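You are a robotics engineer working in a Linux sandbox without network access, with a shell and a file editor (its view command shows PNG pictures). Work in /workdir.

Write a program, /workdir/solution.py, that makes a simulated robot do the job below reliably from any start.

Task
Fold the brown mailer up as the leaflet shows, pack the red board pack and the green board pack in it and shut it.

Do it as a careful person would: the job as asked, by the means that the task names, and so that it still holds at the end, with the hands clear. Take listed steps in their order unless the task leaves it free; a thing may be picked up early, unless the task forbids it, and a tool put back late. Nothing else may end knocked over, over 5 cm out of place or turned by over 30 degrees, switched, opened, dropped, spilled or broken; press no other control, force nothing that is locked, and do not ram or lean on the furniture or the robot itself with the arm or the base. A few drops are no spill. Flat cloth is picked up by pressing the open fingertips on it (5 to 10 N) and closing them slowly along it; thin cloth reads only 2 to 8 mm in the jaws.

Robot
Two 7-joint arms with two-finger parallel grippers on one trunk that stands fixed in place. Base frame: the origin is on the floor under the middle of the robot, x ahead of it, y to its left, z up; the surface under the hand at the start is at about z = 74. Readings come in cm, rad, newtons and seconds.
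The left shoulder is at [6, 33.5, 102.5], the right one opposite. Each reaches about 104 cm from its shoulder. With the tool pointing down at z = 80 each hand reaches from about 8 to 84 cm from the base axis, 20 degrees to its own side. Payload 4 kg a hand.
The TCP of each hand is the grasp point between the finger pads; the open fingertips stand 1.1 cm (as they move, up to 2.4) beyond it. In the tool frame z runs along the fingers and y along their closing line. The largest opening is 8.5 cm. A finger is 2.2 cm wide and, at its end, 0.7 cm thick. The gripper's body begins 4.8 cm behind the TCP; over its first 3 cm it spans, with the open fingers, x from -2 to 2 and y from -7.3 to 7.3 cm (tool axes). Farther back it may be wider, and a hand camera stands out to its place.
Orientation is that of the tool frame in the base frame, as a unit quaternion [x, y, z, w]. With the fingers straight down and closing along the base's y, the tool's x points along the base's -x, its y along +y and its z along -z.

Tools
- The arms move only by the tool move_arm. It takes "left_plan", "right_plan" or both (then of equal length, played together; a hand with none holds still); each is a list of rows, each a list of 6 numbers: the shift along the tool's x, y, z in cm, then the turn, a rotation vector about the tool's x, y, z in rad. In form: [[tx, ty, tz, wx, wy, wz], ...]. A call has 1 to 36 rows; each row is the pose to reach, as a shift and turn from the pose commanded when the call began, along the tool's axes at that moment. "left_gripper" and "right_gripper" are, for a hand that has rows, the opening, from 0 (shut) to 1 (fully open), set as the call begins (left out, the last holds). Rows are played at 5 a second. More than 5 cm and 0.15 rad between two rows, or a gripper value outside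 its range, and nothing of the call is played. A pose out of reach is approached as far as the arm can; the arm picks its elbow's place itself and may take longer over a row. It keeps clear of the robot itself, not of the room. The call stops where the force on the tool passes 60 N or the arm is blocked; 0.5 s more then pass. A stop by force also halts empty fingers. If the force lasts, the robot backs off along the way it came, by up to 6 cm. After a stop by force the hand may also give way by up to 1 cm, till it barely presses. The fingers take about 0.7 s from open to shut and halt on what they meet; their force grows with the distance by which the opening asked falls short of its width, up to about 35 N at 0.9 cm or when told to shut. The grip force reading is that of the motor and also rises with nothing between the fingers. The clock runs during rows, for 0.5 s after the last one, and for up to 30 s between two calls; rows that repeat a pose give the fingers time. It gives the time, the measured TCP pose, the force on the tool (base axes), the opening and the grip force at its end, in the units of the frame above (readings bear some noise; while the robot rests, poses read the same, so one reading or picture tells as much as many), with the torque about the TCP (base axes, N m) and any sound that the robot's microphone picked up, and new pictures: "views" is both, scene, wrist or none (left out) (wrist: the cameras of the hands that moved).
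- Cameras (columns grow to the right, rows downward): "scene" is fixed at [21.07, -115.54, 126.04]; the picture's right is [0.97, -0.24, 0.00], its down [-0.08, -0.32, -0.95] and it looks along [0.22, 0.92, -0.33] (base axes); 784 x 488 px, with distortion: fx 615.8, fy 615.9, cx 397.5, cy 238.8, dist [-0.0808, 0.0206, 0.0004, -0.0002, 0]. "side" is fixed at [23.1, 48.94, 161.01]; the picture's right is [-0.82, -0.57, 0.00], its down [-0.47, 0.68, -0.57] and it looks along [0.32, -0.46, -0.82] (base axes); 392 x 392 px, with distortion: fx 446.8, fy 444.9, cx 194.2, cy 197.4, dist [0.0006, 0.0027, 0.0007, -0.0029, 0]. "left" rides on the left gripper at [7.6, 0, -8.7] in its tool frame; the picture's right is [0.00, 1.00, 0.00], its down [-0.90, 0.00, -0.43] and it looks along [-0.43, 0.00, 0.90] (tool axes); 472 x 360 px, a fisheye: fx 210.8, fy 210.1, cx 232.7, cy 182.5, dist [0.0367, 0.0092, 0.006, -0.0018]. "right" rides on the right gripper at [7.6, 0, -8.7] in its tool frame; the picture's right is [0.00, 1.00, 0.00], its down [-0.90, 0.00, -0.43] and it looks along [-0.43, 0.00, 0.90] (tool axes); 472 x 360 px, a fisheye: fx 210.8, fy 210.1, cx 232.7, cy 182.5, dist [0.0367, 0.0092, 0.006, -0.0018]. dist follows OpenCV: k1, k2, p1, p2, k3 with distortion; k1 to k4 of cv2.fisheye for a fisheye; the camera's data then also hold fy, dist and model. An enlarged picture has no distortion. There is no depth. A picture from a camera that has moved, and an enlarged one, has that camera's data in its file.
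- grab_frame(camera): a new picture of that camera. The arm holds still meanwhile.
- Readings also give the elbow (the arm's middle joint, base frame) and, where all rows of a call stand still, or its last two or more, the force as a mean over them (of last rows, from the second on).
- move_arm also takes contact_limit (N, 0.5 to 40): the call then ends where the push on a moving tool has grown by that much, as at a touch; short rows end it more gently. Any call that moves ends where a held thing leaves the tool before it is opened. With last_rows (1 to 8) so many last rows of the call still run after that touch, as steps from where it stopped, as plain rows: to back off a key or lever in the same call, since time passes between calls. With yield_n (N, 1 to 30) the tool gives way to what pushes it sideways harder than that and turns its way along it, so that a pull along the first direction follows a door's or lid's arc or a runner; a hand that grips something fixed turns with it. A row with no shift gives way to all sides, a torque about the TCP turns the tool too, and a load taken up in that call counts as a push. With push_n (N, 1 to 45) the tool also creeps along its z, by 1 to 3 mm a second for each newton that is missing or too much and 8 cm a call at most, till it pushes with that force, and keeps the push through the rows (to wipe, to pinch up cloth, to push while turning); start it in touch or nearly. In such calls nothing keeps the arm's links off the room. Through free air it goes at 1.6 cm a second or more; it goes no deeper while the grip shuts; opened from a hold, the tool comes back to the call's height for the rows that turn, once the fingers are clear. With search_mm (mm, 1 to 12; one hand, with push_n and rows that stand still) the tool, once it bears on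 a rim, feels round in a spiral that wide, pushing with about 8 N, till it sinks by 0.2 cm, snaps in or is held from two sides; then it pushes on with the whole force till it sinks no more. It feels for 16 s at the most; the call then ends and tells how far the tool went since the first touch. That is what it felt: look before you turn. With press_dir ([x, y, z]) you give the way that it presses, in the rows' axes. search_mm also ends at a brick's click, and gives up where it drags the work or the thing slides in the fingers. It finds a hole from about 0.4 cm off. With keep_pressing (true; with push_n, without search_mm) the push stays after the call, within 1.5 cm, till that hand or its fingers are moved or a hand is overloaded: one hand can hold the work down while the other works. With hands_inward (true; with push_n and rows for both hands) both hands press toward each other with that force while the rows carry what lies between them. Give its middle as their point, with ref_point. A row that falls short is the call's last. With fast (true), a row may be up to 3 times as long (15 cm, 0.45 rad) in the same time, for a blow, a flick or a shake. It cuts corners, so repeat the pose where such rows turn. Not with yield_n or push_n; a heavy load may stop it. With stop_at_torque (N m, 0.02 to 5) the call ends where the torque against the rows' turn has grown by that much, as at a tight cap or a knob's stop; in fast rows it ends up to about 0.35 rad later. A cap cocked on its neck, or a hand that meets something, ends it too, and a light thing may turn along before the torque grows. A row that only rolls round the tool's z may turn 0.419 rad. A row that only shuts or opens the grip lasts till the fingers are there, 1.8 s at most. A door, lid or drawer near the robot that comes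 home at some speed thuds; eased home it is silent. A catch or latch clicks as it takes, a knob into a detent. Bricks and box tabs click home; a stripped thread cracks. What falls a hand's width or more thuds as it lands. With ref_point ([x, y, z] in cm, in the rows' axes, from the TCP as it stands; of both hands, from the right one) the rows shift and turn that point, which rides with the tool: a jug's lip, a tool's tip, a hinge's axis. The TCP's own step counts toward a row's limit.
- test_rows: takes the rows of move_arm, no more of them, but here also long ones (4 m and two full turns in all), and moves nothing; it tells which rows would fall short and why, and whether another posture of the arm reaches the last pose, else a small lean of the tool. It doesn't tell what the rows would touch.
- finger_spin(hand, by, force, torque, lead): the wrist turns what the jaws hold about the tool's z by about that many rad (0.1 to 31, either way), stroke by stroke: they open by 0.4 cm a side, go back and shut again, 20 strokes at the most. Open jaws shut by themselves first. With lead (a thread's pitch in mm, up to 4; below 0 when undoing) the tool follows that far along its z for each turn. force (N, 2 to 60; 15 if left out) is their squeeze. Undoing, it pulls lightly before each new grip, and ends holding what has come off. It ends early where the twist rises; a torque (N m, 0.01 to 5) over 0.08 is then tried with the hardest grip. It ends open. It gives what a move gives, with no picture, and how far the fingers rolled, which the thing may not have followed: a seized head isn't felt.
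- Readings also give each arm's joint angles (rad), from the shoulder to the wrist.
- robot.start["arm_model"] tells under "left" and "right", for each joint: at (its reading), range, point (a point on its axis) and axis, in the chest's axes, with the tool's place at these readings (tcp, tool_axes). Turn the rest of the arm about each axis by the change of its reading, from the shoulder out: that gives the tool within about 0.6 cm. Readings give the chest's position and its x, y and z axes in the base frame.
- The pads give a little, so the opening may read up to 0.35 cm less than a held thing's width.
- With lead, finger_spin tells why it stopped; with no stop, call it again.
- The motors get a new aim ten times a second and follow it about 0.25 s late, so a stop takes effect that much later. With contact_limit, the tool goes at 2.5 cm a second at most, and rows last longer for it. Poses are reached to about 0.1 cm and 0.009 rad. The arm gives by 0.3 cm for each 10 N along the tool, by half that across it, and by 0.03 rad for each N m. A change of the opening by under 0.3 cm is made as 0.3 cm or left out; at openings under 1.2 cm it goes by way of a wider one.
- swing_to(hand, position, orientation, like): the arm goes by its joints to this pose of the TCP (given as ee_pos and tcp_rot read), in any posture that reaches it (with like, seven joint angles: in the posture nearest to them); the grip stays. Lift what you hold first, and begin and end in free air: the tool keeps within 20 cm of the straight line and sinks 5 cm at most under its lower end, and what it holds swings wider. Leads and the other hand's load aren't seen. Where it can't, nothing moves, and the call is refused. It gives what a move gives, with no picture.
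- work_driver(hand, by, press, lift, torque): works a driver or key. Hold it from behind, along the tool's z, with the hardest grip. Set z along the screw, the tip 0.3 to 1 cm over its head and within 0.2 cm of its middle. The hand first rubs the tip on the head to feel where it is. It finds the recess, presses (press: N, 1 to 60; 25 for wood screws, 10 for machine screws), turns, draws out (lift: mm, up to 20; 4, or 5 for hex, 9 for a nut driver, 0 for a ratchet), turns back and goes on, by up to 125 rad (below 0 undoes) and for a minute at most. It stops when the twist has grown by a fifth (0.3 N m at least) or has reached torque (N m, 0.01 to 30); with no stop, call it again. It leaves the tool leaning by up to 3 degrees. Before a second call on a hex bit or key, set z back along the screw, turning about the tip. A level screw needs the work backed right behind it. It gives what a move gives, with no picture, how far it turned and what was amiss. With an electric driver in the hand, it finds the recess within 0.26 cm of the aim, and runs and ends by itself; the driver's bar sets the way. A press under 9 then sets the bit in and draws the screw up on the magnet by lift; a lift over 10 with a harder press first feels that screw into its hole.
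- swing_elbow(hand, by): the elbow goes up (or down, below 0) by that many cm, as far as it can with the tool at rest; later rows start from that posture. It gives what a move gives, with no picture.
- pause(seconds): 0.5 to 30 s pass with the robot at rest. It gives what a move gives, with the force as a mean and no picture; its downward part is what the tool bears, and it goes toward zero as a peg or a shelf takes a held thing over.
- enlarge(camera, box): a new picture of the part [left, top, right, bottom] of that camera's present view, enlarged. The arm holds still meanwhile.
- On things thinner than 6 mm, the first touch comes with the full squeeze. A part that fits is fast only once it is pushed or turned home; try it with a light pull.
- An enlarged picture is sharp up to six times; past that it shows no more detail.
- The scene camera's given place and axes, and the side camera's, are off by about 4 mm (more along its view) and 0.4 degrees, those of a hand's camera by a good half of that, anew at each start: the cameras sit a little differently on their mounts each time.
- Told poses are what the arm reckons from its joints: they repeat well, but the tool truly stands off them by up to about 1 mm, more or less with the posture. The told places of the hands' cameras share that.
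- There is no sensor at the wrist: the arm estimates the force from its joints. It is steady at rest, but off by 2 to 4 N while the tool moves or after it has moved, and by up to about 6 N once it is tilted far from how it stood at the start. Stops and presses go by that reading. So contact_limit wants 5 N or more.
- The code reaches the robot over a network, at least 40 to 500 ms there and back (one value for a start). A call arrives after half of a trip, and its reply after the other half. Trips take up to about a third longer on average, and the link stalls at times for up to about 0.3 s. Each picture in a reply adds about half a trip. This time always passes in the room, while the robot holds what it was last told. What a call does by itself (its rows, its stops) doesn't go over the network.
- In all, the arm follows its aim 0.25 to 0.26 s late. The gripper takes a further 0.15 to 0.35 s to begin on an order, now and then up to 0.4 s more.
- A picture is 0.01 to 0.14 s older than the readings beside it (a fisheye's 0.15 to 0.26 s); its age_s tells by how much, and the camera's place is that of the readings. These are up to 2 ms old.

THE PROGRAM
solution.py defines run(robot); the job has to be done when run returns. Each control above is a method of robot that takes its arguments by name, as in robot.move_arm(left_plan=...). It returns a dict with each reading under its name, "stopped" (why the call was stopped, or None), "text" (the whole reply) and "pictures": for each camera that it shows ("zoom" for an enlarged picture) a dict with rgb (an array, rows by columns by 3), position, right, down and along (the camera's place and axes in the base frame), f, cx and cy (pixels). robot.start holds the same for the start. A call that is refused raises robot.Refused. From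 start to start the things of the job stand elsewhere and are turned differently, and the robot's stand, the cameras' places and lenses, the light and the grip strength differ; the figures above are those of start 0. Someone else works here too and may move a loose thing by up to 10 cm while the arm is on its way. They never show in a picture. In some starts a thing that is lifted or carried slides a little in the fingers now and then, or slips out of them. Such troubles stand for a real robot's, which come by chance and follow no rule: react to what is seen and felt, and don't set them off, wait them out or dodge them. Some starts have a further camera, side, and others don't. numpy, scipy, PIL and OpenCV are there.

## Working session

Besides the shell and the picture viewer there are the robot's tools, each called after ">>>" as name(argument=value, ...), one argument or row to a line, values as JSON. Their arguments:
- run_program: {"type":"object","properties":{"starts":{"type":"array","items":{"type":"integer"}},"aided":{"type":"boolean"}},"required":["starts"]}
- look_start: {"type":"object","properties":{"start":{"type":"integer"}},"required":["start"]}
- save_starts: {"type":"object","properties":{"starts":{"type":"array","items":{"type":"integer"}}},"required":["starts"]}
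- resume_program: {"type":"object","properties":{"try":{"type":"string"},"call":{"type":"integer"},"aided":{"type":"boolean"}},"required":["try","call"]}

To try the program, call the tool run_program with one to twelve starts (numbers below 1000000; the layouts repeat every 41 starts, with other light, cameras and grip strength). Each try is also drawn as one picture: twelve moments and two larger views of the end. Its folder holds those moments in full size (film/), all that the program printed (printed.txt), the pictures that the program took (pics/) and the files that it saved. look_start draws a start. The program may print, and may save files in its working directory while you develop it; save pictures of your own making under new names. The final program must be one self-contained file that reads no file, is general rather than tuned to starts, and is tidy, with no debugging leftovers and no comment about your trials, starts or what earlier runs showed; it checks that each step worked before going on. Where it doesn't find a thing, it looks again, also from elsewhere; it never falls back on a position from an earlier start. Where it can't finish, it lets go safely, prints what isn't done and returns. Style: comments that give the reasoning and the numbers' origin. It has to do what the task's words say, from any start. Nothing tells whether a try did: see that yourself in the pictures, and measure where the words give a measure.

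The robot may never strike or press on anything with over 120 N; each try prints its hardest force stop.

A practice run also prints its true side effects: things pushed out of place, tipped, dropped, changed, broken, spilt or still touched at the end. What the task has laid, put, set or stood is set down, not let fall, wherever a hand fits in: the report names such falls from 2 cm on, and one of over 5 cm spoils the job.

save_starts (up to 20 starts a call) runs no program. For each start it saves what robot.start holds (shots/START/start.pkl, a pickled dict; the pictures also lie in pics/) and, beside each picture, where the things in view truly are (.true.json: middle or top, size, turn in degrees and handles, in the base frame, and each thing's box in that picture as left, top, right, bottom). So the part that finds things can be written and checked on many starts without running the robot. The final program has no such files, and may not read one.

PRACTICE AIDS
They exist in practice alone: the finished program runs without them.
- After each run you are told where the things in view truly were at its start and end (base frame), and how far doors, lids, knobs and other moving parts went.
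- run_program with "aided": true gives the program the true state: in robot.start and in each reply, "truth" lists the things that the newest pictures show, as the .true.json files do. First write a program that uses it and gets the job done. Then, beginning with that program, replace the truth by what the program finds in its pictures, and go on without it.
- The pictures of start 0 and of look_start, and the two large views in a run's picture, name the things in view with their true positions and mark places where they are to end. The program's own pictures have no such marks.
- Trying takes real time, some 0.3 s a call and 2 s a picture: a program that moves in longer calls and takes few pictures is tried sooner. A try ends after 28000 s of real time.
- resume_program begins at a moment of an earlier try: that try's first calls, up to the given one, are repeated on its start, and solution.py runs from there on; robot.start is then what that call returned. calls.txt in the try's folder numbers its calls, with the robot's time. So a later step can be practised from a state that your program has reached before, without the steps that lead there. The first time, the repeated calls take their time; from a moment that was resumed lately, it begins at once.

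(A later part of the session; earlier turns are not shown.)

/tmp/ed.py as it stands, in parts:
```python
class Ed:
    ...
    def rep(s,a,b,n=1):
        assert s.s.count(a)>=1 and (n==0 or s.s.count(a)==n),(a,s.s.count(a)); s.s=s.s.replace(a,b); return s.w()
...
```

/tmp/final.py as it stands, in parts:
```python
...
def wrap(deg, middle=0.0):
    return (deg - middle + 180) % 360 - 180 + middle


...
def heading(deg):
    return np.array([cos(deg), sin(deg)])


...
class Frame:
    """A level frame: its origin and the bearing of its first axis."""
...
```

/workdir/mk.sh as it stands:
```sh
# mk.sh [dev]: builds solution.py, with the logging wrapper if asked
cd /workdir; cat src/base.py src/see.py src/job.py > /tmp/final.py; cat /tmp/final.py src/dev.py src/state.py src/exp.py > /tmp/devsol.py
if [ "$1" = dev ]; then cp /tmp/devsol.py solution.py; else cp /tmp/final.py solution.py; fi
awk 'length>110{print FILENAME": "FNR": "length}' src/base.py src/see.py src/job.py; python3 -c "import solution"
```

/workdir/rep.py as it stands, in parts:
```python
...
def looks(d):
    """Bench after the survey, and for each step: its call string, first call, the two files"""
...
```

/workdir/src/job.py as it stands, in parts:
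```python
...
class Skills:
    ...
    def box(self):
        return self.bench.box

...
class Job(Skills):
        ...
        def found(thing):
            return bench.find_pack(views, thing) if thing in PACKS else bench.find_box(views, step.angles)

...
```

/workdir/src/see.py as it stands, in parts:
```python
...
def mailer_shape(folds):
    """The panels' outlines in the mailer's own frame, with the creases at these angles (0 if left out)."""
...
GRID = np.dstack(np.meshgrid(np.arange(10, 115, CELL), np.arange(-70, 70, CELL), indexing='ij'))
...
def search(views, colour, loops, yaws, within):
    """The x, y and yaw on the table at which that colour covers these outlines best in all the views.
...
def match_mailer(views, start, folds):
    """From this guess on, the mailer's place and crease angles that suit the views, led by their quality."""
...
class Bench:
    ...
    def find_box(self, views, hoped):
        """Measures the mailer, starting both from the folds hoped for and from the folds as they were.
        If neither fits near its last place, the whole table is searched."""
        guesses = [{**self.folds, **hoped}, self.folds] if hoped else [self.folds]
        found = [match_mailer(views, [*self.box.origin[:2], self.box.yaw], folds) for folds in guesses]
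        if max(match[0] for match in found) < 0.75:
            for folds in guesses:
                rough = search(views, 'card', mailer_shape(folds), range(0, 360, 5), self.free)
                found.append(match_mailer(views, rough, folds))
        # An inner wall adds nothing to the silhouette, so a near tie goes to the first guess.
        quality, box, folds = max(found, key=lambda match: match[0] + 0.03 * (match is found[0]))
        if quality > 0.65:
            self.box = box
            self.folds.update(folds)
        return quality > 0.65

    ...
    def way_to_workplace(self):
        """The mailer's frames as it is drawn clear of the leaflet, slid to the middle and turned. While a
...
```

```bash
cd /workdir; ./lg - ears side | cut -c1-160; grep -E "SEEN|DONE|TROUBLE" $(ls -d runs/* | tail -1)/log.txt
```

```text
8 EARS1 L:f[-1,1,1] R:o0.0 B86 
9 R:f[-2,-1,6] 
10 R:f[-6,-4,20] 
12 L:f[-1,-2,4]o0.0 
13 [50.3,0.0] y89 ro0 ri4 
14 L:f[0,-1,0] ro2 ri26 
20 EARS1 R:o0.0 
21 R:f[-2,1,6] 
22 R:f[-6,-2,19] 
24 L:o5.25 
25 L:f[-4,-2,2] B91 rbe43 ro-0 
26 L:f[0,0,2] B89 rbe19 ro2 
27 L:o0.0 
29 B82 rbe152 rw105 
30 B68 rbe86 rw56 
31 L:f[1,-1,5] B85 rw54 
32 L:f[0,-1,2] B79 rbe84 
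34 L:o5.25 
35 L:f[0,-1,5] F90 rfe44 ro-0 rw46 
36 F87 rfe19 ro2 
37 L:f[0,-3,2]o0.0 [50.3,0.1] y89 
39 L:f[-2,1,2] F83 rfe158 
40 rfe89 
41 L:f[2,-1,8] [50.4,0.1] y89 F92 
42 L:f[0,-1,0] F87 
48 SIDE1 R:o0.0 
49 R:f[0,1,3] 
50 R:f[-7,-5,27] 
52 L:o0.0 
53 L:f[-1,-2,3]o3.99 
56 L:o1.19 [50.4,0.1] y90 rt4 ri48 
57 L:f[0,2,3] ro7 rt6 ri71 
58 L:o0.2 ro5 rt8 ri78 
59 L:f[-6,16,20] [50.4,0.1] y89 F90 rfe106 ro10 rt146 ri-40 
60 paus [50.5,0.0] y89 rt149 ri-43 
61 L:f[4,0,-1] F87 rfe89 ro32 rt87 ri-4 
62 [50.5,0.1] y89 B74 ro72 rt67 ri-23 rw93 
63 L:f[3,-1,2] ro43 rt84 ri-14 rw59 
64 L:f[-2,-1,1]o1.29 ro36 rt81 ri-8 
65 L3 
66 L:o4.29 
67 rbe98 ro84 rt76 ri3 
68 L:f[-4,0,13]o4.49 R:f[-4,-3,26] F80 B78 rbe113 rfe120 ro95 rt32 ri70 
69 L:f[-8,1,29]o3.8 rbe111 rfe117 rt22 ri82 
70 L:f[-16,3,59]o3.46 rbe105 rfe110 rt10 ri99 
71 L:f[-15,1,54]o3.27 rbe100 rfe104 ro93 rt4 ri110 
72 L:f[0,-2,0]o1.35 R:f[-2,-1,2] [50.6,0.1] y89 F82 B82 rbe89 rfe89 ro89 rt64 ri107 rw57 stopped in row 2 (left hand): the held thing left the tool
73 R:f[-6,-6,31] 
74 L:o0.63 rt67 ri113 rw52 
75 L:f[-3,-1,6] 
76 L:o2.51 rt73 ri94 
77 L:f[-1,-1,0] rbe86 ro52 rt50 ri52 
83 SIDE1 L:f[0,0,3] R:f[0,0,1]o0.0 
84 R:f[-1,1,5] 
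85 R:f[-7,-3,26] 
87 L:f[-1,-3,3]o1.25 
88 L:o4.32 [50.7,0.1] y89 
89 L:f[0,0,1] ro73 
90 L:f[0,-1,5] B84 rbe97 ro85 rt34 ri87 
91 L:f[-1,-3,2]o3.56 F85 rbe89 rt51 ri91 rw50 
92 L:o2.67 ro88 rt76 ri85 rw48 
93 L:o1.95 rt79 ri91 rw46 
94 L:o1.32 ro90 rt73 ri104 rw44 
95 L:f[2,-9,1]o0.63 [50.7,0.2] y89 rt75 rw46 
96 L:f[0,-9,5] [50.7,0.2] y90 
97 L:f[-2,-2,1]o2.51 rt78 ri101 
104 SIDE1 L:o0.0 
105 L:f[-2,1,10] rt88 ri91 heard: click, click
106 L:f[-6,2,21] F87 B87 rt94 ri87 
108 L:f[0,-1,1] 
114 SIDE-1 L:o0.0 
115 L:f[-2,1,7] 
116 L:f[-8,6,28] 
118 R:f[-3,2,2]o0.0 [50.7,0.2] y89 ri85 
121 R:f[-3,-6,1] 
123 R:f[-3,-10,2] lt9 li10 
124 R:f[0,0,-1] lt12 li48 
125 lt1 li21 
126 R:o3.99 [50.8,0.2] y89 
128 li24 
129 R:o1.19 lo5 lt8 li38 
130 R:f[0,0,2] lt14 li61 
131 R:o0.2 lt16 li68 
132 R:f[-7,-14,21] lfe96 lo12 lt128 li-23 
133 paus L:f[-5,5,26] R:f[-7,-14,18] F89 lt132 li-27 
134 R:f[1,0,-2] lfe88 lo33 lt76 li6 
135 lo72 lt52 li-8 
136 lo43 lt68 li1 
137 R:f[-2,0,-1]o1.29 lo36 
139 R:f[0,-3,1]o4.29 [50.9,0.2] y89 
140 lbe89 lo82 lt76 li4 
141 R:f[-2,0,2] lo86 lt91 li27 
142 R:o3.53 lo88 lt101 li33 
143 R:f[-3,2,-1]o2.71 lfe90 li54 
144 R:o2.05 li61 
145 R:f[-1,6,0]o1.52 lt84 li84 
146 R:f[0,3,-1]o0.63 lo90 lt79 li102 
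147 R:f[-3,0,6] [50.9,0.1] y89 
148 R:f[-3,1,0]o2.51 B89 lt89 li90 heard: click, click
SEEN 7 q0.96 [-0.08, -0.11] -0.1 front81/87 back89/0 top+:48/3 inner+:44/84
SEEN 19 q0.97 [-0.07, -0.06] 0.0 front81/87 inner+:32/26
SEEN 47 q0.93 [-0.04, -0.03] -0.1 front81/87 tuck15/0 inner+:33/27 wing+:53/46 wing-:11/-1
SEEN 82 q0.81 [-0.13, 0.57] 0.5 tuck13/0 outer+:70/52 top+:89/50 inner+:90/52 wing+:74/52 wing-:11/-1
SEEN 103 q0.92 [-0.1, -0.02] -0.1 tuck13/0 top+:90/79 inner+:90/100 wing-:5/-1
SEEN 113 q0.91 [-0.07, -0.02] -0.2 front81/87 tuck12/0 top+:90/95 wing+:52/46 wing-:7/-1
SEEN 154 q0.91 [-0.01, -0.07] -0.2 tuck9/0
SEEN 170 q0.97 [0.01, -0.12] -0.4 
SEEN 202 q0.99 [-0.02, -0.12] -0.2 top+:90/95
SEEN 219 q0.98 [-0.01, -0.13] -0.3 top+:90/95
SEEN 236 q0.99 [0.03, -0.14] -0.2 top+:90/95 wing+:91/86 green0.6
SEEN 253 q0.97 [0.01, -0.11] -0.1 top+:90/95 green0.6
DONE 922.5 True
```

```bash
cd /workdir && ./mk.sh && cat > /tmp/a5.py <<'E'
import sys; sys.path.insert(0,'/workdir')
from rep import *
import copy,time
E=lambda s:{('back ear',s):90,('front ear',s):90}
W=lambda s:{('outer',s):90,('top',s):90,('inner',s):90}
HOP=[{'front':87},{'back':87},E(-1),E(1),W(1),W(-1),{('wing',1):90},{('wing',-1):90,'tuck':48},{},{},{'lid':90,'tuck':90}]
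def f(d):
    rng=np.random.default_rng(int(d[-2:])); B,S,V=looks(d); B.box=B.way_to_workplace()[-1]
    k=[i for i,x in enumerate(S) if 'P' in x[0]][0]; out=''; t=0
    for j,h in enumerate(HOP):
        v=V(S[k+j][2]); C=copy.copy(B); C.folds=dict(B.folds)
        assert B.find_box(v,h)
        C.box=Frame(B.box.origin+[*(rng.uniform(6,10)*heading(rng.uniform(0,360))),0],B.box.yaw+rng.uniform(-25,25))
        t0=time.time(); ok=C.find_box(v,h); t=max(t,time.time()-t0); e=np.linalg.norm(C.box.origin-B.box.origin)+abs(wrap(C.box.yaw-B.box.yaw))/4
        out+='-' if not ok else '.' if e<0.6 else f'[{e:.1f}]'
    return d,out,round(t,1)
from multiprocessing import Pool
for r in Pool(2).imap(f,sys.argv[1:]): print(*r,flush=True)
E
time python3 /tmp/a5.py runs/079_start820{1,2,3,4,6,7}
```

```text
runs/079_start8201 ..-....---[45.0] 7.6
runs/079_start8202 .....-....[45.0] 8.0
runs/079_start8203 .....-....[45.0] 8.6
runs/079_start8204 ..----..--. 8.8
runs/079_start8206 .....--.--[45.0] 9.2
runs/079_start8207 .....-...-[45.0] 8.3
real	2m38.988s
user	5m2.988s
sys	0m1.092s
```

```bash
cd /workdir && PYTHONPATH=. python3 - <<'E'
from ed import Ed
Ed('see.py').rep('''        If neither fits near its last place, the whole table is searched."""''','''        If neither fits at its last place, it is sought round about that, and then on the whole table."""''').rep('''        if max(match[0] for match in found) < 0.75:
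            for folds in guesses:
                rough = search(views, 'card', mailer_shape(folds), range(0, 360, 5), self.free)
                found.append(match_mailer(views, rough, folds))
''','''        about = np.linalg.norm(GRID - self.box.origin[:2], axis=2) < 12
        for swing, within in ((30, about), (180, self.free)):
            if max(match[0] for match in found) < 0.75:
                yaws = self.box.yaw + np.arange(-swing, swing + 1, 5)
                found += [match_mailer(views, search(views, 'card', mailer_shape(folds), yaws, within), folds)
                          for folds in guesses]
''')
E
./mk.sh; time python3 /tmp/a5.py runs/079_start820{1,2,3,4,6,7}
```

```text
runs/079_start8201 ........... 3.9
runs/079_start8202 ........... 4.0
runs/079_start8203 ........... 4.1
runs/079_start8204 ........... 4.0
runs/079_start8206 ........... 4.2
runs/079_start8207 ........... 4.0
real	1m50.369s
user	3m32.015s
sys	0m0.943s
```

```bash
cd /workdir && ./mk.sh && cp solution.py /tmp/solution_086.py && rm -rf /tmp/src_086 && cp -r src /tmp/src_086 && wc -l solution.py && grep -nE "open\(|pickle|truth|Dev\b" solution.py
```

```text
1731 solution.py
```

>>> run_program(
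  starts=[12326,12300,12305,12309,12310,12311,12315,12316,12317,12318,12319,12320],
)

```text
start 12326: the program ran to its end; ended at 884 s after 386 calls; force stops 0; side effects: none; picture: runs/086_start12326/film.png
truly, at the start (base frame, cm): brown mailer middle [47.7, 14.1, 74.1], turned 174.0 degrees; red board pack middle [62.3, 26.6, 75.0], turned -103.0 degrees; brown mailer inside top [47.6, 13.7, 74.2], turned 174.0 degrees; green board pack middle [54.9, -25.0, 75.0], turned 74.0 degrees; brown mailer left lid wing middle [55.6, -2.9, 74.1], turned to 0.0 degrees (shut 90.0, open 0.0); brown mailer tuck flap middle [45.1, -9.1, 74.1], turned to -0.0 degrees (shut 90.0, open 0.0); brown mailer lid middle [46.0, -1.6, 74.1], turned to -0.0 degrees (shut 90.0, open 0.0); brown mailer left back ear middle [57.8, 5.1, 74.1], turned to 0.0 degrees (shut 90.0, open 0.0); brown mailer left front ear middle [59.5, 20.7, 74.1], turned to -0.0 degrees (shut 90.0, open 0.0); brown mailer front wall middle [48.5, 22.0, 74.1], turned to 0.0 degrees (shut 90.0, open 0.0); brown mailer back wall middle [46.8, 6.2, 74.1], turned to -0.0 degrees (shut 90.0, open 0.0); brown mailer right lid wing middle [36.3, -0.8, 74.1], turned to 0.0 degrees (shut 90.0, open 0.0); brown mailer left outer wall middle [58.8, 12.9, 74.1], turned to -0.0 degrees (shut 90.0, open 0.0); brown mailer right front ear middle [37.6, 23.0, 74.1], turned to -0.0 degrees (shut 90.0, open 0.0); brown mailer left wall top middle [61.4, 12.6, 74.1], turned to 0.0 degrees (shut 90.0, open 0.0); brown mailer left inner wall middle [63.9, 12.3, 74.1], turned to 0.0 degrees (shut 90.0, open 0.0)
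truly, at the end (base frame, cm): brown mailer middle [51.0, -0.8, 74.1], turned 89.0 degrees; red board pack middle [51.2, 2.9, 75.2], turned -91.0 degrees; brown mailer inside top [50.6, -0.8, 74.2], turned 89.0 degrees; green board pack middle [51.1, -4.1, 75.2], turned 88.0 degrees; brown mailer left wall top middle [50.8, -9.4, 78.8], turned to 91.7 degrees (shut 90.0, open 0.0); brown mailer right wall top middle [51.2, 7.9, 78.8], turned to 92.2 degrees (shut 90.0, open 0.0); brown mailer left outer wall middle [50.8, -9.6, 76.5], turned to 89.4 degrees (shut 90.0, open 0.0); brown mailer left lid wing middle [50.9, -8.8, 76.9], turned to 88.1 degrees (shut 90.0, open 0.0); brown mailer left inner wall middle [50.8, -9.1, 76.5], turned to 87.9 degrees (shut 90.0, open 0.0); brown mailer left back ear middle [47.6, -9.3, 76.2], turned to 89.5 degrees (shut 90.0, open 0.0); brown mailer left front ear middle [54.0, -9.4, 76.3], turned to 89.5 degrees (shut 90.0, open 0.0); brown mailer right outer wall middle [51.2, 8.1, 76.5], turned to 89.5 degrees (shut 90.0, open 0.0); brown mailer right lid wing middle [51.3, 7.3, 76.9], turned to 87.5 degrees (shut 90.0, open 0.0); brown mailer right back ear middle [48.1, 7.9, 76.2], turned to 89.5 degrees (shut 90.0, open 0.0); brown mailer right inner wall middle [51.2, 7.6, 76.5], turned to 88.0 degrees (shut 90.0, open 0.0); brown mailer right front ear middle [54.4, 7.8, 76.3], turned to 89.5 degrees (shut 90.0, open 0.0)
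truly, parts that move: brown mailer left lid wing turns from 90 (shut) to 0 (open) degrees: 0 at the start, 0 to 149.3 on the way, 88.1 at the end; brown mailer tuck flap turns from 90 (shut) to 0 (open) degrees: -0 at the start, -5.6 to 108.5 on the way, 88.1 at the end; brown mailer lid turns from 90 (shut) to 0 (open) degrees: -0 at the start, -15.7 to 91.3 on the way, 91.3 at the end; brown mailer left back ear turns from 90 (shut) to 0 (open) degrees: 0 at the start, -19.3 to 153.5 on the way, 89.5 at the end; brown mailer left front ear turns from 90 (shut) to 0 (open) degrees: -0 at the start, -27.8 to 155.7 on the way, 89.5 at the end; brown mailer front wall turns from 90 (shut) to 0 (open) degrees: 0 at the start, 0 to 148.9 on the way, 89.5 at the end; brown mailer back wall turns from 90 (shut) to 0 (open) degrees: -0 at the start, -0.3 to 148.9 on the way, 91 at the end; brown mailer right lid wing turns from 90 (shut) to 0 (open) degrees: 0 at the start, -0.6 to 150.9 on the way, 87.5 at the end
The mailer is folded, holds both packs and is shut.

start 12300: the program ran to its end; ended at 877 s after 415 calls; force stops 0; side effects: none; picture: runs/086_start12300/film.png
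truly, at the start (base frame, cm): brown mailer middle [47.8, -4.2, 74.1], turned -96.0 degrees; red board pack middle [43.7, 27.6, 75.0], turned 54.0 degrees; brown mailer inside top [48.2, -4.2, 74.2], turned -96.0 degrees; green board pack middle [41.0, -28.1, 75.0], turned -9.0 degrees; brown mailer left inner wall middle [49.6, 12.0, 74.1], turned to 0.0 degrees (shut 90.0, open 0.0); brown mailer left wall top middle [49.3, 9.5, 74.1], turned to 0.0 degrees (shut 90.0, open 0.0); brown mailer left outer wall middle [49.0, 6.9, 74.1], turned to -0.0 degrees (shut 90.0, open 0.0); brown mailer right inner wall middle [46.0, -20.4, 74.1], turned to 0.0 degrees (shut 90.0, open 0.0); brown mailer left front ear middle [41.3, 7.6, 74.1], turned to -0.0 degrees (shut 90.0, open 0.0); brown mailer right wall top middle [46.3, -17.9, 74.1], turned to 0.0 degrees (shut 90.0, open 0.0); brown mailer left back ear middle [56.8, 5.9, 74.1], turned to 0.0 degrees (shut 90.0, open 0.0); brown mailer right back ear middle [54.4, -16.0, 74.1], turned to 0.0 degrees (shut 90.0, open 0.0); brown mailer right outer wall middle [46.6, -15.3, 74.1], turned to -0.0 degrees (shut 90.0, open 0.0); brown mailer right front ear middle [38.9, -14.3, 74.1], turned to -0.0 degrees (shut 90.0, open 0.0); brown mailer right lid wing middle [62.7, -15.6, 74.1], turned to 0.0 degrees (shut 90.0, open 0.0); brown mailer left lid wing middle [64.8, 3.7, 74.1], turned to 0.0 degrees (shut 90.0, open 0.0)
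truly, at the end (base frame, cm): brown mailer middle [50.7, -1.3, 74.1], turned 88.0 degrees; red board pack middle [51.0, 2.5, 75.2], turned 89.0 degrees; brown mailer inside top [50.3, -1.3, 74.2], turned 88.0 degrees; green board pack middle [51.0, -4.7, 75.2], turned -92.0 degrees; brown mailer left wall top middle [50.4, -9.9, 78.8], turned to 91.0 degrees (shut 90.0, open 0.0); brown mailer left outer wall middle [50.4, -10.2, 76.5], turned to 89.4 degrees (shut 90.0, open 0.0); brown mailer right wall top middle [50.9, 7.3, 78.8], turned to 91.3 degrees (shut 90.0, open 0.0); brown mailer left lid wing middle [50.6, -9.4, 76.9], turned to 88.5 degrees (shut 90.0, open 0.0); brown mailer left inner wall middle [50.4, -9.6, 76.5], turned to 88.3 degrees (shut 90.0, open 0.0); brown mailer left front ear middle [53.6, -10.0, 76.3], turned to 89.5 degrees (shut 90.0, open 0.0); brown mailer left back ear middle [47.3, -9.8, 76.2], turned to 89.5 degrees (shut 90.0, open 0.0); brown mailer right outer wall middle [50.9, 7.5, 76.5], turned to 89.5 degrees (shut 90.0, open 0.0); brown mailer right lid wing middle [51.1, 6.8, 76.9], turned to 87.4 degrees (shut 90.0, open 0.0); brown mailer right inner wall middle [50.9, 7.1, 76.5], turned to 89.0 degrees (shut 90.0, open 0.0); brown mailer right back ear middle [47.8, 7.4, 76.2], turned to 89.5 degrees (shut 90.0, open 0.0); brown mailer right front ear middle [54.1, 7.2, 76.3], turned to 89.5 degrees (shut 90.0, open 0.0)
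truly, parts that move: brown mailer left inner wall turns from 90 (shut) to 0 (open) degrees: 0 at the start, -26.9 to 105.1 on the way, 88.3 at the end; brown mailer left wall top turns from 90 (shut) to 0 (open) degrees: 0 at the start, 0 to 133.1 on the way, 91 at the end; brown mailer left outer wall turns from 90 (shut) to 0 (open) degrees: -0 at the start, -0.2 to 90.5 on the way, 89.4 at the end; brown mailer right inner wall turns from 90 (shut) to 0 (open) degrees: 0 at the start, -32.3 to 105.1 on the way, 89 at the end; brown mailer left front ear turns from 90 (shut) to 0 (open) degrees: -0 at the start, -27.7 to 155.2 on the way, 89.5 at the end; brown mailer right wall top turns from 90 (shut) to 0 (open) degrees: 0 at the start, 0 to 135.9 on the way, 91.3 at the end; brown mailer left back ear turns from 90 (shut) to 0 (open) degrees: 0 at the start, -20.1 to 151.8 on the way, 89.5 at the end; brown mailer right back ear turns from 90 (shut) to 0 (open) degrees: 0 at the start, -20.1 to 152.4 on the way, 89.5 at the end
The mailer is folded, holds both packs and is shut.

start 12305: the program ran to its end; ended at 674 s after 318 calls; force stops 0; side effects: none; picture: runs/086_start12305/film.png
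truly, at the start (base frame, cm): brown mailer middle [59.5, 0.7, 74.1], turned 69.0 degrees; red board pack middle [63.5, 36.9, 75.0], turned 117.0 degrees; brown mailer inside top [59.1, 0.9, 74.2], turned 69.0 degrees; green board pack middle [63.2, -23.5, 75.0], turned -151.0 degrees; brown mailer left inner wall middle [53.7, -14.5, 74.1], turned to 0.0 degrees (shut 90.0, open 0.0); brown mailer left wall top middle [54.6, -12.2, 74.1], turned to 0.0 degrees (shut 90.0, open 0.0); brown mailer left outer wall middle [55.5, -9.7, 74.1], turned to -0.0 degrees (shut 90.0, open 0.0); brown mailer left back ear middle [48.3, -6.8, 74.1], turned to 0.0 degrees (shut 90.0, open 0.0); brown mailer left front ear middle [62.9, -12.3, 74.1], turned to -0.0 degrees (shut 90.0, open 0.0); brown mailer right lid wing middle [47.9, 15.5, 74.1], turned to 0.0 degrees (shut 90.0, open 0.0); brown mailer left lid wing middle [41.0, -2.7, 74.1], turned to 0.0 degrees (shut 90.0, open 0.0); brown mailer right back ear middle [56.1, 13.8, 74.1], turned to 0.0 degrees (shut 90.0, open 0.0); brown mailer tuck flap middle [37.7, 9.0, 74.1], turned to -0.0 degrees (shut 90.0, open 0.0); brown mailer lid middle [44.7, 6.3, 74.1], turned to -0.0 degrees (shut 90.0, open 0.0); brown mailer right inner wall middle [65.2, 16.0, 74.1], turned to 0.0 degrees (shut 90.0, open 0.0); brown mailer back wall middle [52.0, 3.6, 74.1], turned to -0.0 degrees (shut 90.0, open 0.0)
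truly, at the end (base frame, cm): brown mailer middle [50.9, -1.1, 74.1], turned 89.0 degrees; red board pack middle [51.3, 2.3, 75.2], turned 89.0 degrees; brown mailer inside top [50.5, -1.1, 74.2], turned 89.0 degrees; green board pack middle [51.2, -4.5, 75.2], turned -91.0 degrees; brown mailer left wall top middle [50.8, -9.7, 78.8], turned to 88.8 degrees (shut 90.0, open 0.0); brown mailer right wall top middle [51.0, 7.5, 78.8], turned to 90.3 degrees (shut 90.0, open 0.0); brown mailer left outer wall middle [50.8, -10.0, 76.5], turned to 89.4 degrees (shut 90.0, open 0.0); brown mailer left lid wing middle [50.9, -9.2, 76.9], turned to 87.9 degrees (shut 90.0, open 0.0); brown mailer left inner wall middle [50.8, -9.5, 76.5], turned to 91.0 degrees (shut 90.0, open 0.0); brown mailer left back ear middle [47.6, -9.7, 76.2], turned to 89.5 degrees (shut 90.0, open 0.0); brown mailer left front ear middle [54.0, -9.8, 76.3], turned to 89.5 degrees (shut 90.0, open 0.0); brown mailer right outer wall middle [51.0, 7.8, 76.5], turned to 89.5 degrees (shut 90.0, open 0.0); brown mailer right lid wing middle [51.2, 7.0, 76.9], turned to 87.5 degrees (shut 90.0, open 0.0); brown mailer right inner wall middle [51.0, 7.3, 76.5], turned to 90.0 degrees (shut 90.0, open 0.0); brown mailer right back ear middle [47.9, 7.6, 76.2], turned to 89.5 degrees (shut 90.0, open 0.0); brown mailer right front ear middle [54.2, 7.5, 76.3], turned to 89.5 degrees (shut 90.0, open 0.0)
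truly, parts that move: brown mailer left inner wall turns from 90 (shut) to 0 (open) degrees: 0 at the start, -28.6 to 96 on the way, 91 at the end; brown mailer left wall top turns from 90 (shut) to 0 (open) degrees: 0 at the start, 0 to 132.4 on the way, 88.8 at the end; brown mailer left outer wall turns from 90 (shut) to 0 (open) degrees: -0 at the start, -0.2 to 90.5 on the way, 89.4 at the end; brown mailer left back ear turns from 90 (shut) to 0 (open) degrees: 0 at the start, -21.9 to 151.4 on the way, 89.5 at the end; brown mailer left front ear turns from 90 (shut) to 0 (open) degrees: -0 at the start, -27.4 to 155.1 on the way, 89.5 at the end; brown mailer right lid wing turns from 90 (shut) to 0 (open) degrees: 0 at the start, 0 to 147.4 on the way, 87.5 at the end; brown mailer left lid wing turns from 90 (shut) to 0 (open) degrees: 0 at the start, 0 to 151.3 on the way, 87.9 at the end; brown mailer right back ear turns from 90 (shut) to 0 (open) degrees: 0 at the start, -21.9 to 151.4 on the way, 89.5 at the end
The mailer is folded, holds both packs and is shut.

start 12309: the program ran to its end; ended at 696 s after 334 calls; force stops 0; side effects: none; picture: runs/086_start12309/film.png
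truly, at the start (base frame, cm): brown mailer middle [60.8, 1.4, 74.1], turned 173.0 degrees; red board pack middle [60.4, 25.9, 75.0], turned 139.0 degrees; brown mailer inside top [60.7, 1.0, 74.2], turned 173.0 degrees; green board pack middle [50.9, -28.3, 75.0], turned 34.0 degrees; brown mailer right lid wing middle [49.2, -13.4, 74.1], turned to 0.0 degrees (shut 90.0, open 0.0); brown mailer tuck flap middle [57.9, -21.8, 74.1], turned to -0.0 degrees (shut 90.0, open 0.0); brown mailer lid middle [58.8, -14.3, 74.1], turned to -0.0 degrees (shut 90.0, open 0.0); brown mailer right back ear middle [48.9, -5.0, 74.1], turned to 0.0 degrees (shut 90.0, open 0.0); brown mailer back wall middle [59.8, -6.5, 74.1], turned to -0.0 degrees (shut 90.0, open 0.0); brown mailer left lid wing middle [68.5, -15.7, 74.1], turned to 0.0 degrees (shut 90.0, open 0.0); brown mailer right outer wall middle [49.6, 2.7, 74.1], turned to -0.0 degrees (shut 90.0, open 0.0); brown mailer right wall top middle [47.1, 3.0, 74.1], turned to 0.0 degrees (shut 90.0, open 0.0); brown mailer left back ear middle [70.7, -7.7, 74.1], turned to 0.0 degrees (shut 90.0, open 0.0); brown mailer right inner wall middle [44.6, 3.3, 74.1], turned to 0.0 degrees (shut 90.0, open 0.0); brown mailer right front ear middle [50.8, 10.4, 74.1], turned to -0.0 degrees (shut 90.0, open 0.0); brown mailer front wall middle [61.7, 9.2, 74.1], turned to 0.0 degrees (shut 90.0, open 0.0)
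truly, at the end (base frame, cm): brown mailer middle [51.0, -1.4, 74.1], turned 87.0 degrees; red board pack middle [51.2, 2.4, 75.2], turned 88.0 degrees; brown mailer inside top [50.6, -1.4, 74.2], turned 87.0 degrees; green board pack middle [51.3, -4.7, 75.2], turned 87.0 degrees; brown mailer left wall top middle [50.6, -10.0, 78.8], turned to 91.0 degrees (shut 90.0, open 0.0); brown mailer left outer wall middle [50.6, -10.2, 76.5], turned to 89.4 degrees (shut 90.0, open 0.0); brown mailer left lid wing middle [50.8, -9.5, 76.9], turned to 88.1 degrees (shut 90.0, open 0.0); brown mailer right wall top middle [51.5, 7.2, 78.8], turned to 91.7 degrees (shut 90.0, open 0.0); brown mailer left inner wall middle [50.6, -9.7, 76.5], turned to 88.6 degrees (shut 90.0, open 0.0); brown mailer left front ear middle [53.8, -10.2, 76.3], turned to 89.5 degrees (shut 90.0, open 0.0); brown mailer left back ear middle [47.4, -9.8, 76.2], turned to 89.5 degrees (shut 90.0, open 0.0); brown mailer right outer wall middle [51.5, 7.4, 76.5], turned to 89.5 degrees (shut 90.0, open 0.0); brown mailer right back ear middle [48.3, 7.4, 76.2], turned to 89.5 degrees (shut 90.0, open 0.0); brown mailer right lid wing middle [51.6, 6.7, 76.9], turned to 87.3 degrees (shut 90.0, open 0.0); brown mailer right inner wall middle [51.5, 7.0, 76.5], turned to 88.6 degrees (shut 90.0, open 0.0); brown mailer right front ear middle [54.7, 7.0, 76.3], turned to 89.5 degrees (shut 90.0, open 0.0)
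truly, parts that move: brown mailer right lid wing turns from 90 (shut) to 0 (open) degrees: 0 at the start, -0.6 to 151.2 on the way, 87.3 at the end; brown mailer tuck flap turns from 90 (shut) to 0 (open) degrees: -0 at the start, -5.8 to 106.1 on the way, 88.2 at the end; brown mailer lid turns from 90 (shut) to 0 (open) degrees: -0 at the start, -13.5 to 91.2 on the way, 91.2 at the end; brown mailer right back ear turns from 90 (shut) to 0 (open) degrees: 0 at the start, -20.9 to 154.9 on the way, 89.5 at the end; brown mailer back wall turns from 90 (shut) to 0 (open) degrees: -0 at the start, -0 to 149.6 on the way, 90.7 at the end; brown mailer left lid wing turns from 90 (shut) to 0 (open) degrees: 0 at the start, 0 to 152 on the way, 88.1 at the end; brown mailer right outer wall turns from 90 (shut) to 0 (open) degrees: -0 at the start, -0 to 90.5 on the way, 89.5 at the end; brown mailer right wall top turns from 90 (shut) to 0 (open) degrees: 0 at the start, 0 to 137.5 on the way, 91.7 at the end
The mailer is folded, holds both packs and is shut.

start 12310: the program ran to its end; ended at 714 s after 350 calls; force stops 0; side effects: none; picture: runs/086_start12310/film.png
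truly, at the start (base frame, cm): brown mailer middle [50.3, -2.5, 74.1], turned -121.0 degrees; red board pack middle [45.1, 21.5, 75.0], turned -21.0 degrees; brown mailer inside top [50.6, -2.7, 74.2], turned -121.0 degrees; green board pack middle [68.6, -23.5, 75.2], turned -166.0 degrees; brown mailer left inner wall middle [58.6, 11.5, 74.1], turned to -0.0 degrees (shut 90.0, open 0.0); brown mailer left front ear middle [49.2, 10.9, 74.1], turned to -0.0 degrees (shut 90.0, open 0.0); brown mailer left wall top middle [57.3, 9.3, 74.1], turned to -0.0 degrees (shut 90.0, open 0.0); brown mailer left outer wall middle [56.0, 7.1, 74.1], turned to -0.0 degrees (shut 90.0, open 0.0); brown mailer right back ear middle [51.3, -16.0, 74.1], turned to 0.0 degrees (shut 90.0, open 0.0); brown mailer right inner wall middle [41.9, -16.5, 74.1], turned to 0.0 degrees (shut 90.0, open 0.0); brown mailer right wall top middle [43.2, -14.3, 74.1], turned to 0.0 degrees (shut 90.0, open 0.0); brown mailer right lid wing middle [59.1, -19.1, 74.1], turned to 0.0 degrees (shut 90.0, open 0.0); brown mailer right outer wall middle [44.5, -12.1, 74.1], turned to 0.0 degrees (shut 90.0, open 0.0); brown mailer left back ear middle [62.6, 3.0, 74.1], turned to 0.0 degrees (shut 90.0, open 0.0); brown mailer right front ear middle [37.9, -8.0, 74.1], turned to 0.0 degrees (shut 90.0, open 0.0); brown mailer back wall middle [57.1, -6.6, 74.1], turned to -0.0 degrees (shut 90.0, open 0.0)
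truly, at the end (base frame, cm): brown mailer middle [50.6, -0.9, 74.1], turned 90.0 degrees; red board pack middle [50.8, 2.6, 75.2], turned -91.0 degrees; brown mailer inside top [50.2, -0.9, 74.2], turned 90.0 degrees; green board pack middle [50.8, -4.2, 75.2], turned -91.0 degrees; brown mailer left wall top middle [50.6, -9.5, 78.8], turned to 90.4 degrees (shut 90.0, open 0.0); brown mailer right wall top middle [50.7, 7.7, 78.8], turned to 91.8 degrees (shut 90.0, open 0.0); brown mailer left outer wall middle [50.6, -9.8, 76.5], turned to 89.4 degrees (shut 90.0, open 0.0); brown mailer left lid wing middle [50.8, -9.0, 76.9], turned to 88.3 degrees (shut 90.0, open 0.0); brown mailer left inner wall middle [50.6, -9.3, 76.5], turned to 89.1 degrees (shut 90.0, open 0.0); brown mailer left back ear middle [47.5, -9.5, 76.2], turned to 89.5 degrees (shut 90.0, open 0.0); brown mailer left front ear middle [53.8, -9.5, 76.3], turned to 89.5 degrees (shut 90.0, open 0.0); brown mailer right outer wall middle [50.7, 7.9, 76.5], turned to 89.5 degrees (shut 90.0, open 0.0); brown mailer right lid wing middle [50.8, 7.2, 76.9], turned to 87.4 degrees (shut 90.0, open 0.0); brown mailer right inner wall middle [50.7, 7.5, 76.5], turned to 88.5 degrees (shut 90.0, open 0.0); brown mailer right back ear middle [47.5, 7.7, 76.2], turned to 89.5 degrees (shut 90.0, open 0.0); brown mailer right front ear middle [53.9, 7.7, 76.3], turned to 89.5 degrees (shut 90.0, open 0.0)
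truly, parts that move: brown mailer left inner wall turns from 90 (shut) to 0 (open) degrees: -0 at the start, -28.6 to 105.3 on the way, 89.1 at the end; brown mailer left front ear turns from 90 (shut) to 0 (open) degrees: -0 at the start, -27.8 to 155.3 on the way, 89.5 at the end; brown mailer left wall top turns from 90 (shut) to 0 (open) degrees: -0 at the start, -0 to 132.3 on the way, 90.4 at the end; brown mailer left outer wall turns from 90 (shut) to 0 (open) degrees: -0 at the start, -0.2 to 90.5 on the way, 89.4 at the end; brown mailer right back ear turns from 90 (shut) to 0 (open) degrees: 0 at the start, -24.2 to 154.2 on the way, 89.5 at the end; brown mailer right inner wall turns from 90 (shut) to 0 (open) degrees: 0 at the start, -30.2 to 104.5 on the way, 88.5 at the end; brown mailer right wall top turns from 90 (shut) to 0 (open) degrees: 0 at the start, 0 to 134.3 on the way, 91.8 at the end; brown mailer right lid wing turns from 90 (shut) to 0 (open) degrees: 0 at the start, -0.4 to 150 on the way, 87.4 at the end
The mailer is folded, holds both packs and is shut.

start 12311: the program ran to its end; ended at 879 s after 403 calls; force stops 0; side effects: none; picture: runs/086_start12311/film.png
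truly, at the start (base frame, cm): brown mailer middle [51.9, -0.8, 74.1], turned -69.0 degrees; red board pack middle [40.8, 25.9, 75.0], turned -125.0 degrees; brown mailer inside top [52.2, -0.7, 74.2], turned -69.0 degrees; green board pack middle [66.5, -19.3, 75.0], turned -158.0 degrees; brown mailer left inner wall middle [46.1, 14.4, 74.1], turned to 0.0 degrees (shut 90.0, open 0.0); brown mailer left back ear middle [55.3, 12.2, 74.1], turned to 0.0 degrees (shut 90.0, open 0.0); brown mailer left wall top middle [47.0, 12.1, 74.1], turned to 0.0 degrees (shut 90.0, open 0.0); brown mailer left outer wall middle [47.9, 9.7, 74.1], turned to -0.0 degrees (shut 90.0, open 0.0); brown mailer left lid wing middle [63.4, 14.0, 74.1], turned to 0.0 degrees (shut 90.0, open 0.0); brown mailer right front ear middle [48.5, -13.9, 74.1], turned to -0.0 degrees (shut 90.0, open 0.0); brown mailer left front ear middle [40.7, 6.7, 74.1], turned to -0.0 degrees (shut 90.0, open 0.0); brown mailer right inner wall middle [57.7, -16.1, 74.1], turned to 0.0 degrees (shut 90.0, open 0.0); brown mailer right wall top middle [56.8, -13.7, 74.1], turned to 0.0 degrees (shut 90.0, open 0.0); brown mailer right outer wall middle [55.8, -11.3, 74.1], turned to -0.0 degrees (shut 90.0, open 0.0); brown mailer back wall middle [59.3, 2.0, 74.1], turned to -0.0 degrees (shut 90.0, open 0.0); brown mailer lid middle [66.6, 4.8, 74.1], turned to -0.0 degrees (shut 90.0, open 0.0)
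truly, at the end (base frame, cm): brown mailer middle [50.8, -0.9, 74.1], turned 89.0 degrees; red board pack middle [51.1, 2.9, 75.2], turned -91.0 degrees; brown mailer inside top [50.4, -0.9, 74.2], turned 89.0 degrees; brown mailer left wall top middle [50.6, -9.6, 78.8], turned to 90.9 degrees (shut 90.0, open 0.0); brown mailer right wall top middle [50.9, 7.7, 78.8], turned to 91.1 degrees (shut 90.0, open 0.0); brown mailer left outer wall middle [50.6, -9.8, 76.5], turned to 89.4 degrees (shut 90.0, open 0.0); brown mailer left lid wing middle [50.8, -9.0, 76.9], turned to 88.6 degrees (shut 90.0, open 0.0); brown mailer left inner wall middle [50.6, -9.3, 76.5], turned to 88.2 degrees (shut 90.0, open 0.0); brown mailer left back ear middle [47.4, -9.5, 76.2], turned to 89.5 degrees (shut 90.0, open 0.0); brown mailer left front ear middle [53.8, -9.6, 76.3], turned to 89.5 degrees (shut 90.0, open 0.0); brown mailer right outer wall middle [50.9, 7.9, 76.5], turned to 89.5 degrees (shut 90.0, open 0.0); brown mailer right lid wing middle [51.1, 7.1, 76.9], turned to 87.5 degrees (shut 90.0, open 0.0); brown mailer right inner wall middle [50.9, 7.4, 76.5], turned to 89.3 degrees (shut 90.0, open 0.0); brown mailer right back ear middle [47.8, 7.7, 76.2], turned to 89.5 degrees (shut 90.0, open 0.0); brown mailer right front ear middle [54.1, 7.6, 76.3], turned to 89.5 degrees (shut 90.0, open 0.0); brown mailer lid middle [50.7, -0.9, 78.6], turned to 91.1 degrees (shut 90.0, open 0.0)
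truly, parts that move: brown mailer left inner wall turns from 90 (shut) to 0 (open) degrees: 0 at the start, -23.2 to 99.4 on the way, 88.2 at the end; brown mailer left back ear turns from 90 (shut) to 0 (open) degrees: 0 at the start, -25.4 to 153.8 on the way, 89.5 at the end; brown mailer left wall top turns from 90 (shut) to 0 (open) degrees: 0 at the start, 0 to 129.6 on the way, 90.9 at the end; brown mailer left outer wall turns from 90 (shut) to 0 (open) degrees: -0 at the start, -0.2 to 90.5 on the way, 89.4 at the end; brown mailer left lid wing turns from 90 (shut) to 0 (open) degrees: 0 at the start, -0.9 to 150.9 on the way, 88.6 at the end; brown mailer right front ear turns from 90 (shut) to 0 (open) degrees: -0 at the start, -27.7 to 156.6 on the way, 89.5 at the end; brown mailer left front ear turns from 90 (shut) to 0 (open) degrees: -0 at the start, -27.7 to 155 on the way, 89.5 at the end; brown mailer right inner wall turns from 90 (shut) to 0 (open) degrees: 0 at the start, -29.5 to 106.5 on the way, 89.3 at the end
The mailer is folded, holds both packs and is shut.

start 12315: the program ran to its end; ended at 730 s after 352 calls; force stops 0; side effects: none; picture: runs/086_start12315/film.png
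truly, at the start (base frame, cm): brown mailer middle [56.7, -10.8, 74.1], turned -3.0 degrees; red board pack middle [66.0, 18.8, 75.0], turned 40.0 degrees; brown mailer inside top [56.7, -10.4, 74.2], turned -3.0 degrees; green board pack middle [61.7, -39.3, 75.0], turned 102.0 degrees; brown mailer front wall middle [56.3, -18.7, 74.1], turned to 0.0 degrees (shut 90.0, open 0.0); brown mailer left front ear middle [45.3, -18.1, 74.1], turned to -0.0 degrees (shut 90.0, open 0.0); brown mailer left lid wing middle [47.8, 5.7, 74.1], turned to 0.0 degrees (shut 90.0, open 0.0); brown mailer right front ear middle [67.3, -19.2, 74.1], turned to -0.0 degrees (shut 90.0, open 0.0); brown mailer left back ear middle [46.1, -2.5, 74.1], turned to 0.0 degrees (shut 90.0, open 0.0); brown mailer tuck flap middle [57.9, 12.4, 74.1], turned to -0.0 degrees (shut 90.0, open 0.0); brown mailer lid middle [57.5, 4.9, 74.1], turned to -0.0 degrees (shut 90.0, open 0.0); brown mailer back wall middle [57.1, -2.9, 74.1], turned to -0.0 degrees (shut 90.0, open 0.0); brown mailer left outer wall middle [45.5, -10.3, 74.1], turned to -0.0 degrees (shut 90.0, open 0.0); brown mailer left wall top middle [42.9, -10.1, 74.1], turned to -0.0 degrees (shut 90.0, open 0.0); brown mailer left inner wall middle [40.4, -10.0, 74.1], turned to -0.0 degrees (shut 90.0, open 0.0); brown mailer right outer wall middle [67.9, -11.4, 74.1], turned to -0.0 degrees (shut 90.0, open 0.0)
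truly, at the end (base frame, cm): brown mailer middle [50.5, 1.0, 74.1], turned 92.0 degrees; red board pack middle [50.8, 4.5, 75.2], turned 92.0 degrees; brown mailer inside top [50.1, 1.0, 74.2], turned 92.0 degrees; green board pack middle [50.7, -2.3, 75.2], turned 92.0 degrees; brown mailer right wall top middle [50.2, 9.6, 78.8], turned to 91.1 degrees (shut 90.0, open 0.0); brown mailer left wall top middle [50.8, -7.6, 78.8], turned to 91.5 degrees (shut 90.0, open 0.0); brown mailer right outer wall middle [50.1, 9.9, 76.5], turned to 89.5 degrees (shut 90.0, open 0.0); brown mailer right lid wing middle [50.4, 9.1, 76.9], turned to 87.4 degrees (shut 90.0, open 0.0); brown mailer right inner wall middle [50.2, 9.4, 76.5], turned to 89.1 degrees (shut 90.0, open 0.0); brown mailer right front ear middle [53.4, 9.7, 76.3], turned to 89.5 degrees (shut 90.0, open 0.0); brown mailer right back ear middle [47.0, 9.5, 76.2], turned to 89.5 degrees (shut 90.0, open 0.0); brown mailer left outer wall middle [50.8, -7.8, 76.5], turned to 89.4 degrees (shut 90.0, open 0.0); brown mailer left lid wing middle [51.0, -7.0, 76.9], turned to 88.0 degrees (shut 90.0, open 0.0); brown mailer left back ear middle [47.7, -7.7, 76.2], turned to 89.5 degrees (shut 90.0, open 0.0); brown mailer left inner wall middle [50.8, -7.3, 76.5], turned to 88.2 degrees (shut 90.0, open 0.0); brown mailer left front ear middle [54.0, -7.5, 76.3], turned to 89.5 degrees (shut 90.0, open 0.0)
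truly, parts that move: brown mailer front wall turns from 90 (shut) to 0 (open) degrees: 0 at the start, 0 to 148.8 on the way, 89.4 at the end; brown mailer left front ear turns from 90 (shut) to 0 (open) degrees: -0 at the start, -27.8 to 156.2 on the way, 89.5 at the end; brown mailer left lid wing turns from 90 (shut) to 0 (open) degrees: 0 at the start, 0 to 150.3 on the way, 88 at the end; brown mailer right front ear turns from 90 (shut) to 0 (open) degrees: -0 at the start, -27.8 to 158.9 on the way, 89.5 at the end; brown mailer left back ear turns from 90 (shut) to 0 (open) degrees: 0 at the start, -19 to 152.7 on the way, 89.5 at the end; brown mailer tuck flap turns from 90 (shut) to 0 (open) degrees: -0 at the start, -6.4 to 106.7 on the way, 88.3 at the end; brown mailer lid turns from 90 (shut) to 0 (open) degrees: -0 at the start, -15.2 to 91.1 on the way, 91.1 at the end; brown mailer back wall turns from 90 (shut) to 0 (open) degrees: -0 at the start, -0.2 to 148.8 on the way, 91.1 at the end
The mailer is folded, holds both packs and is shut.

start 12316: the program ran to its end; ended at 738 s after 373 calls; force stops 0; side effects: none; picture: runs/086_start12316/film.png
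truly, at the start (base frame, cm): brown mailer middle [56.7, 0.8, 74.1], turned 36.0 degrees; red board pack middle [51.3, 27.6, 75.0], turned -111.0 degrees; brown mailer inside top [56.5, 1.1, 74.2], turned 36.0 degrees; green board pack middle [77.8, -19.8, 75.0], turned -63.0 degrees; brown mailer left front ear middle [52.3, -12.0, 74.1], turned to -0.0 degrees (shut 90.0, open 0.0); brown mailer left wall top middle [45.5, -7.2, 74.1], turned to 0.0 degrees (shut 90.0, open 0.0); brown mailer left outer wall middle [47.6, -5.7, 74.1], turned to -0.0 degrees (shut 90.0, open 0.0); brown mailer left inner wall middle [43.5, -8.7, 74.1], turned to 0.0 degrees (shut 90.0, open 0.0); brown mailer right lid wing middle [55.3, 19.5, 74.1], turned to 0.0 degrees (shut 90.0, open 0.0); brown mailer tuck flap middle [43.2, 19.7, 74.1], turned to 0.0 degrees (shut 90.0, open 0.0); brown mailer front wall middle [61.4, -5.7, 74.1], turned to 0.0 degrees (shut 90.0, open 0.0); brown mailer lid middle [47.5, 13.6, 74.1], turned to -0.0 degrees (shut 90.0, open 0.0); brown mailer right back ear middle [61.2, 13.5, 74.1], turned to 0.0 degrees (shut 90.0, open 0.0); brown mailer left back ear middle [43.2, 0.7, 74.1], turned to 0.0 degrees (shut 90.0, open 0.0); brown mailer back wall middle [52.1, 7.2, 74.1], turned to -0.0 degrees (shut 90.0, open 0.0); brown mailer left lid wing middle [39.5, 8.2, 74.1], turned to 0.0 degrees (shut 90.0, open 0.0)
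truly, at the end (base frame, cm): brown mailer middle [51.0, 1.0, 74.1], turned 91.0 degrees; red board pack middle [51.0, 4.6, 75.2], turned -89.0 degrees; brown mailer inside top [50.6, 1.0, 74.2], turned 91.0 degrees; green board pack middle [51.5, -2.3, 75.2], turned -90.0 degrees; brown mailer right wall top middle [50.9, 9.6, 78.8], turned to 90.5 degrees (shut 90.0, open 0.0); brown mailer left wall top middle [51.1, -7.6, 78.8], turned to 91.8 degrees (shut 90.0, open 0.0); brown mailer right outer wall middle [50.8, 9.9, 76.5], turned to 89.5 degrees (shut 90.0, open 0.0); brown mailer right lid wing middle [51.0, 9.1, 76.9], turned to 88.2 degrees (shut 90.0, open 0.0); brown mailer right inner wall middle [50.9, 9.4, 76.5], turned to 89.8 degrees (shut 90.0, open 0.0); brown mailer right back ear middle [47.7, 9.6, 76.2], turned to 89.5 degrees (shut 90.0, open 0.0); brown mailer right front ear middle [54.1, 9.7, 76.3], turned to 89.5 degrees (shut 90.0, open 0.0); brown mailer left outer wall middle [51.1, -7.8, 76.5], turned to 89.4 degrees (shut 90.0, open 0.0); brown mailer left lid wing middle [51.2, -7.0, 76.9], turned to 88.6 degrees (shut 90.0, open 0.0); brown mailer left back ear middle [47.9, -7.6, 76.2], turned to 89.5 degrees (shut 90.0, open 0.0); brown mailer left inner wall middle [51.1, -7.3, 76.5], turned to 87.3 degrees (shut 90.0, open 0.0); brown mailer left front ear middle [54.3, -7.6, 76.3], turned to 89.5 degrees (shut 90.0, open 0.0)
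truly, parts that move: brown mailer left front ear turns from 90 (shut) to 0 (open) degrees: -0 at the start, -27.7 to 154.9 on the way, 89.5 at the end; brown mailer left wall top turns from 90 (shut) to 0 (open) degrees: 0 at the start, 0 to 133.3 on the way, 91.8 at the end; brown mailer left outer wall turns from 90 (shut) to 0 (open) degrees: -0 at the start, -0.2 to 90.5 on the way, 89.4 at the end; brown mailer left inner wall turns from 90 (shut) to 0 (open) degrees: 0 at the start, -29.3 to 89.8 on the way, 87.3 at the end; brown mailer right lid wing turns from 90 (shut) to 0 (open) degrees: 0 at the start, -0.3 to 155.9 on the way, 88.2 at the end; brown mailer tuck flap turns from 90 (shut) to 0 (open) degrees: 0 at the start, -6.3 to 107.7 on the way, 88.2 at the end; brown mailer front wall turns from 90 (shut) to 0 (open) degrees: 0 at the start, 0 to 149.7 on the way, 89.4 at the end; brown mailer lid turns from 90 (shut) to 0 (open) degrees: -0 at the start, -13.3 to 91.2 on the way, 91.2 at the end
The mailer is folded, holds both packs and is shut.

start 12317: the program ran to its end; ended at 811 s after 350 calls; force stops 0; side effects: none; picture: runs/086_start12317/film.png
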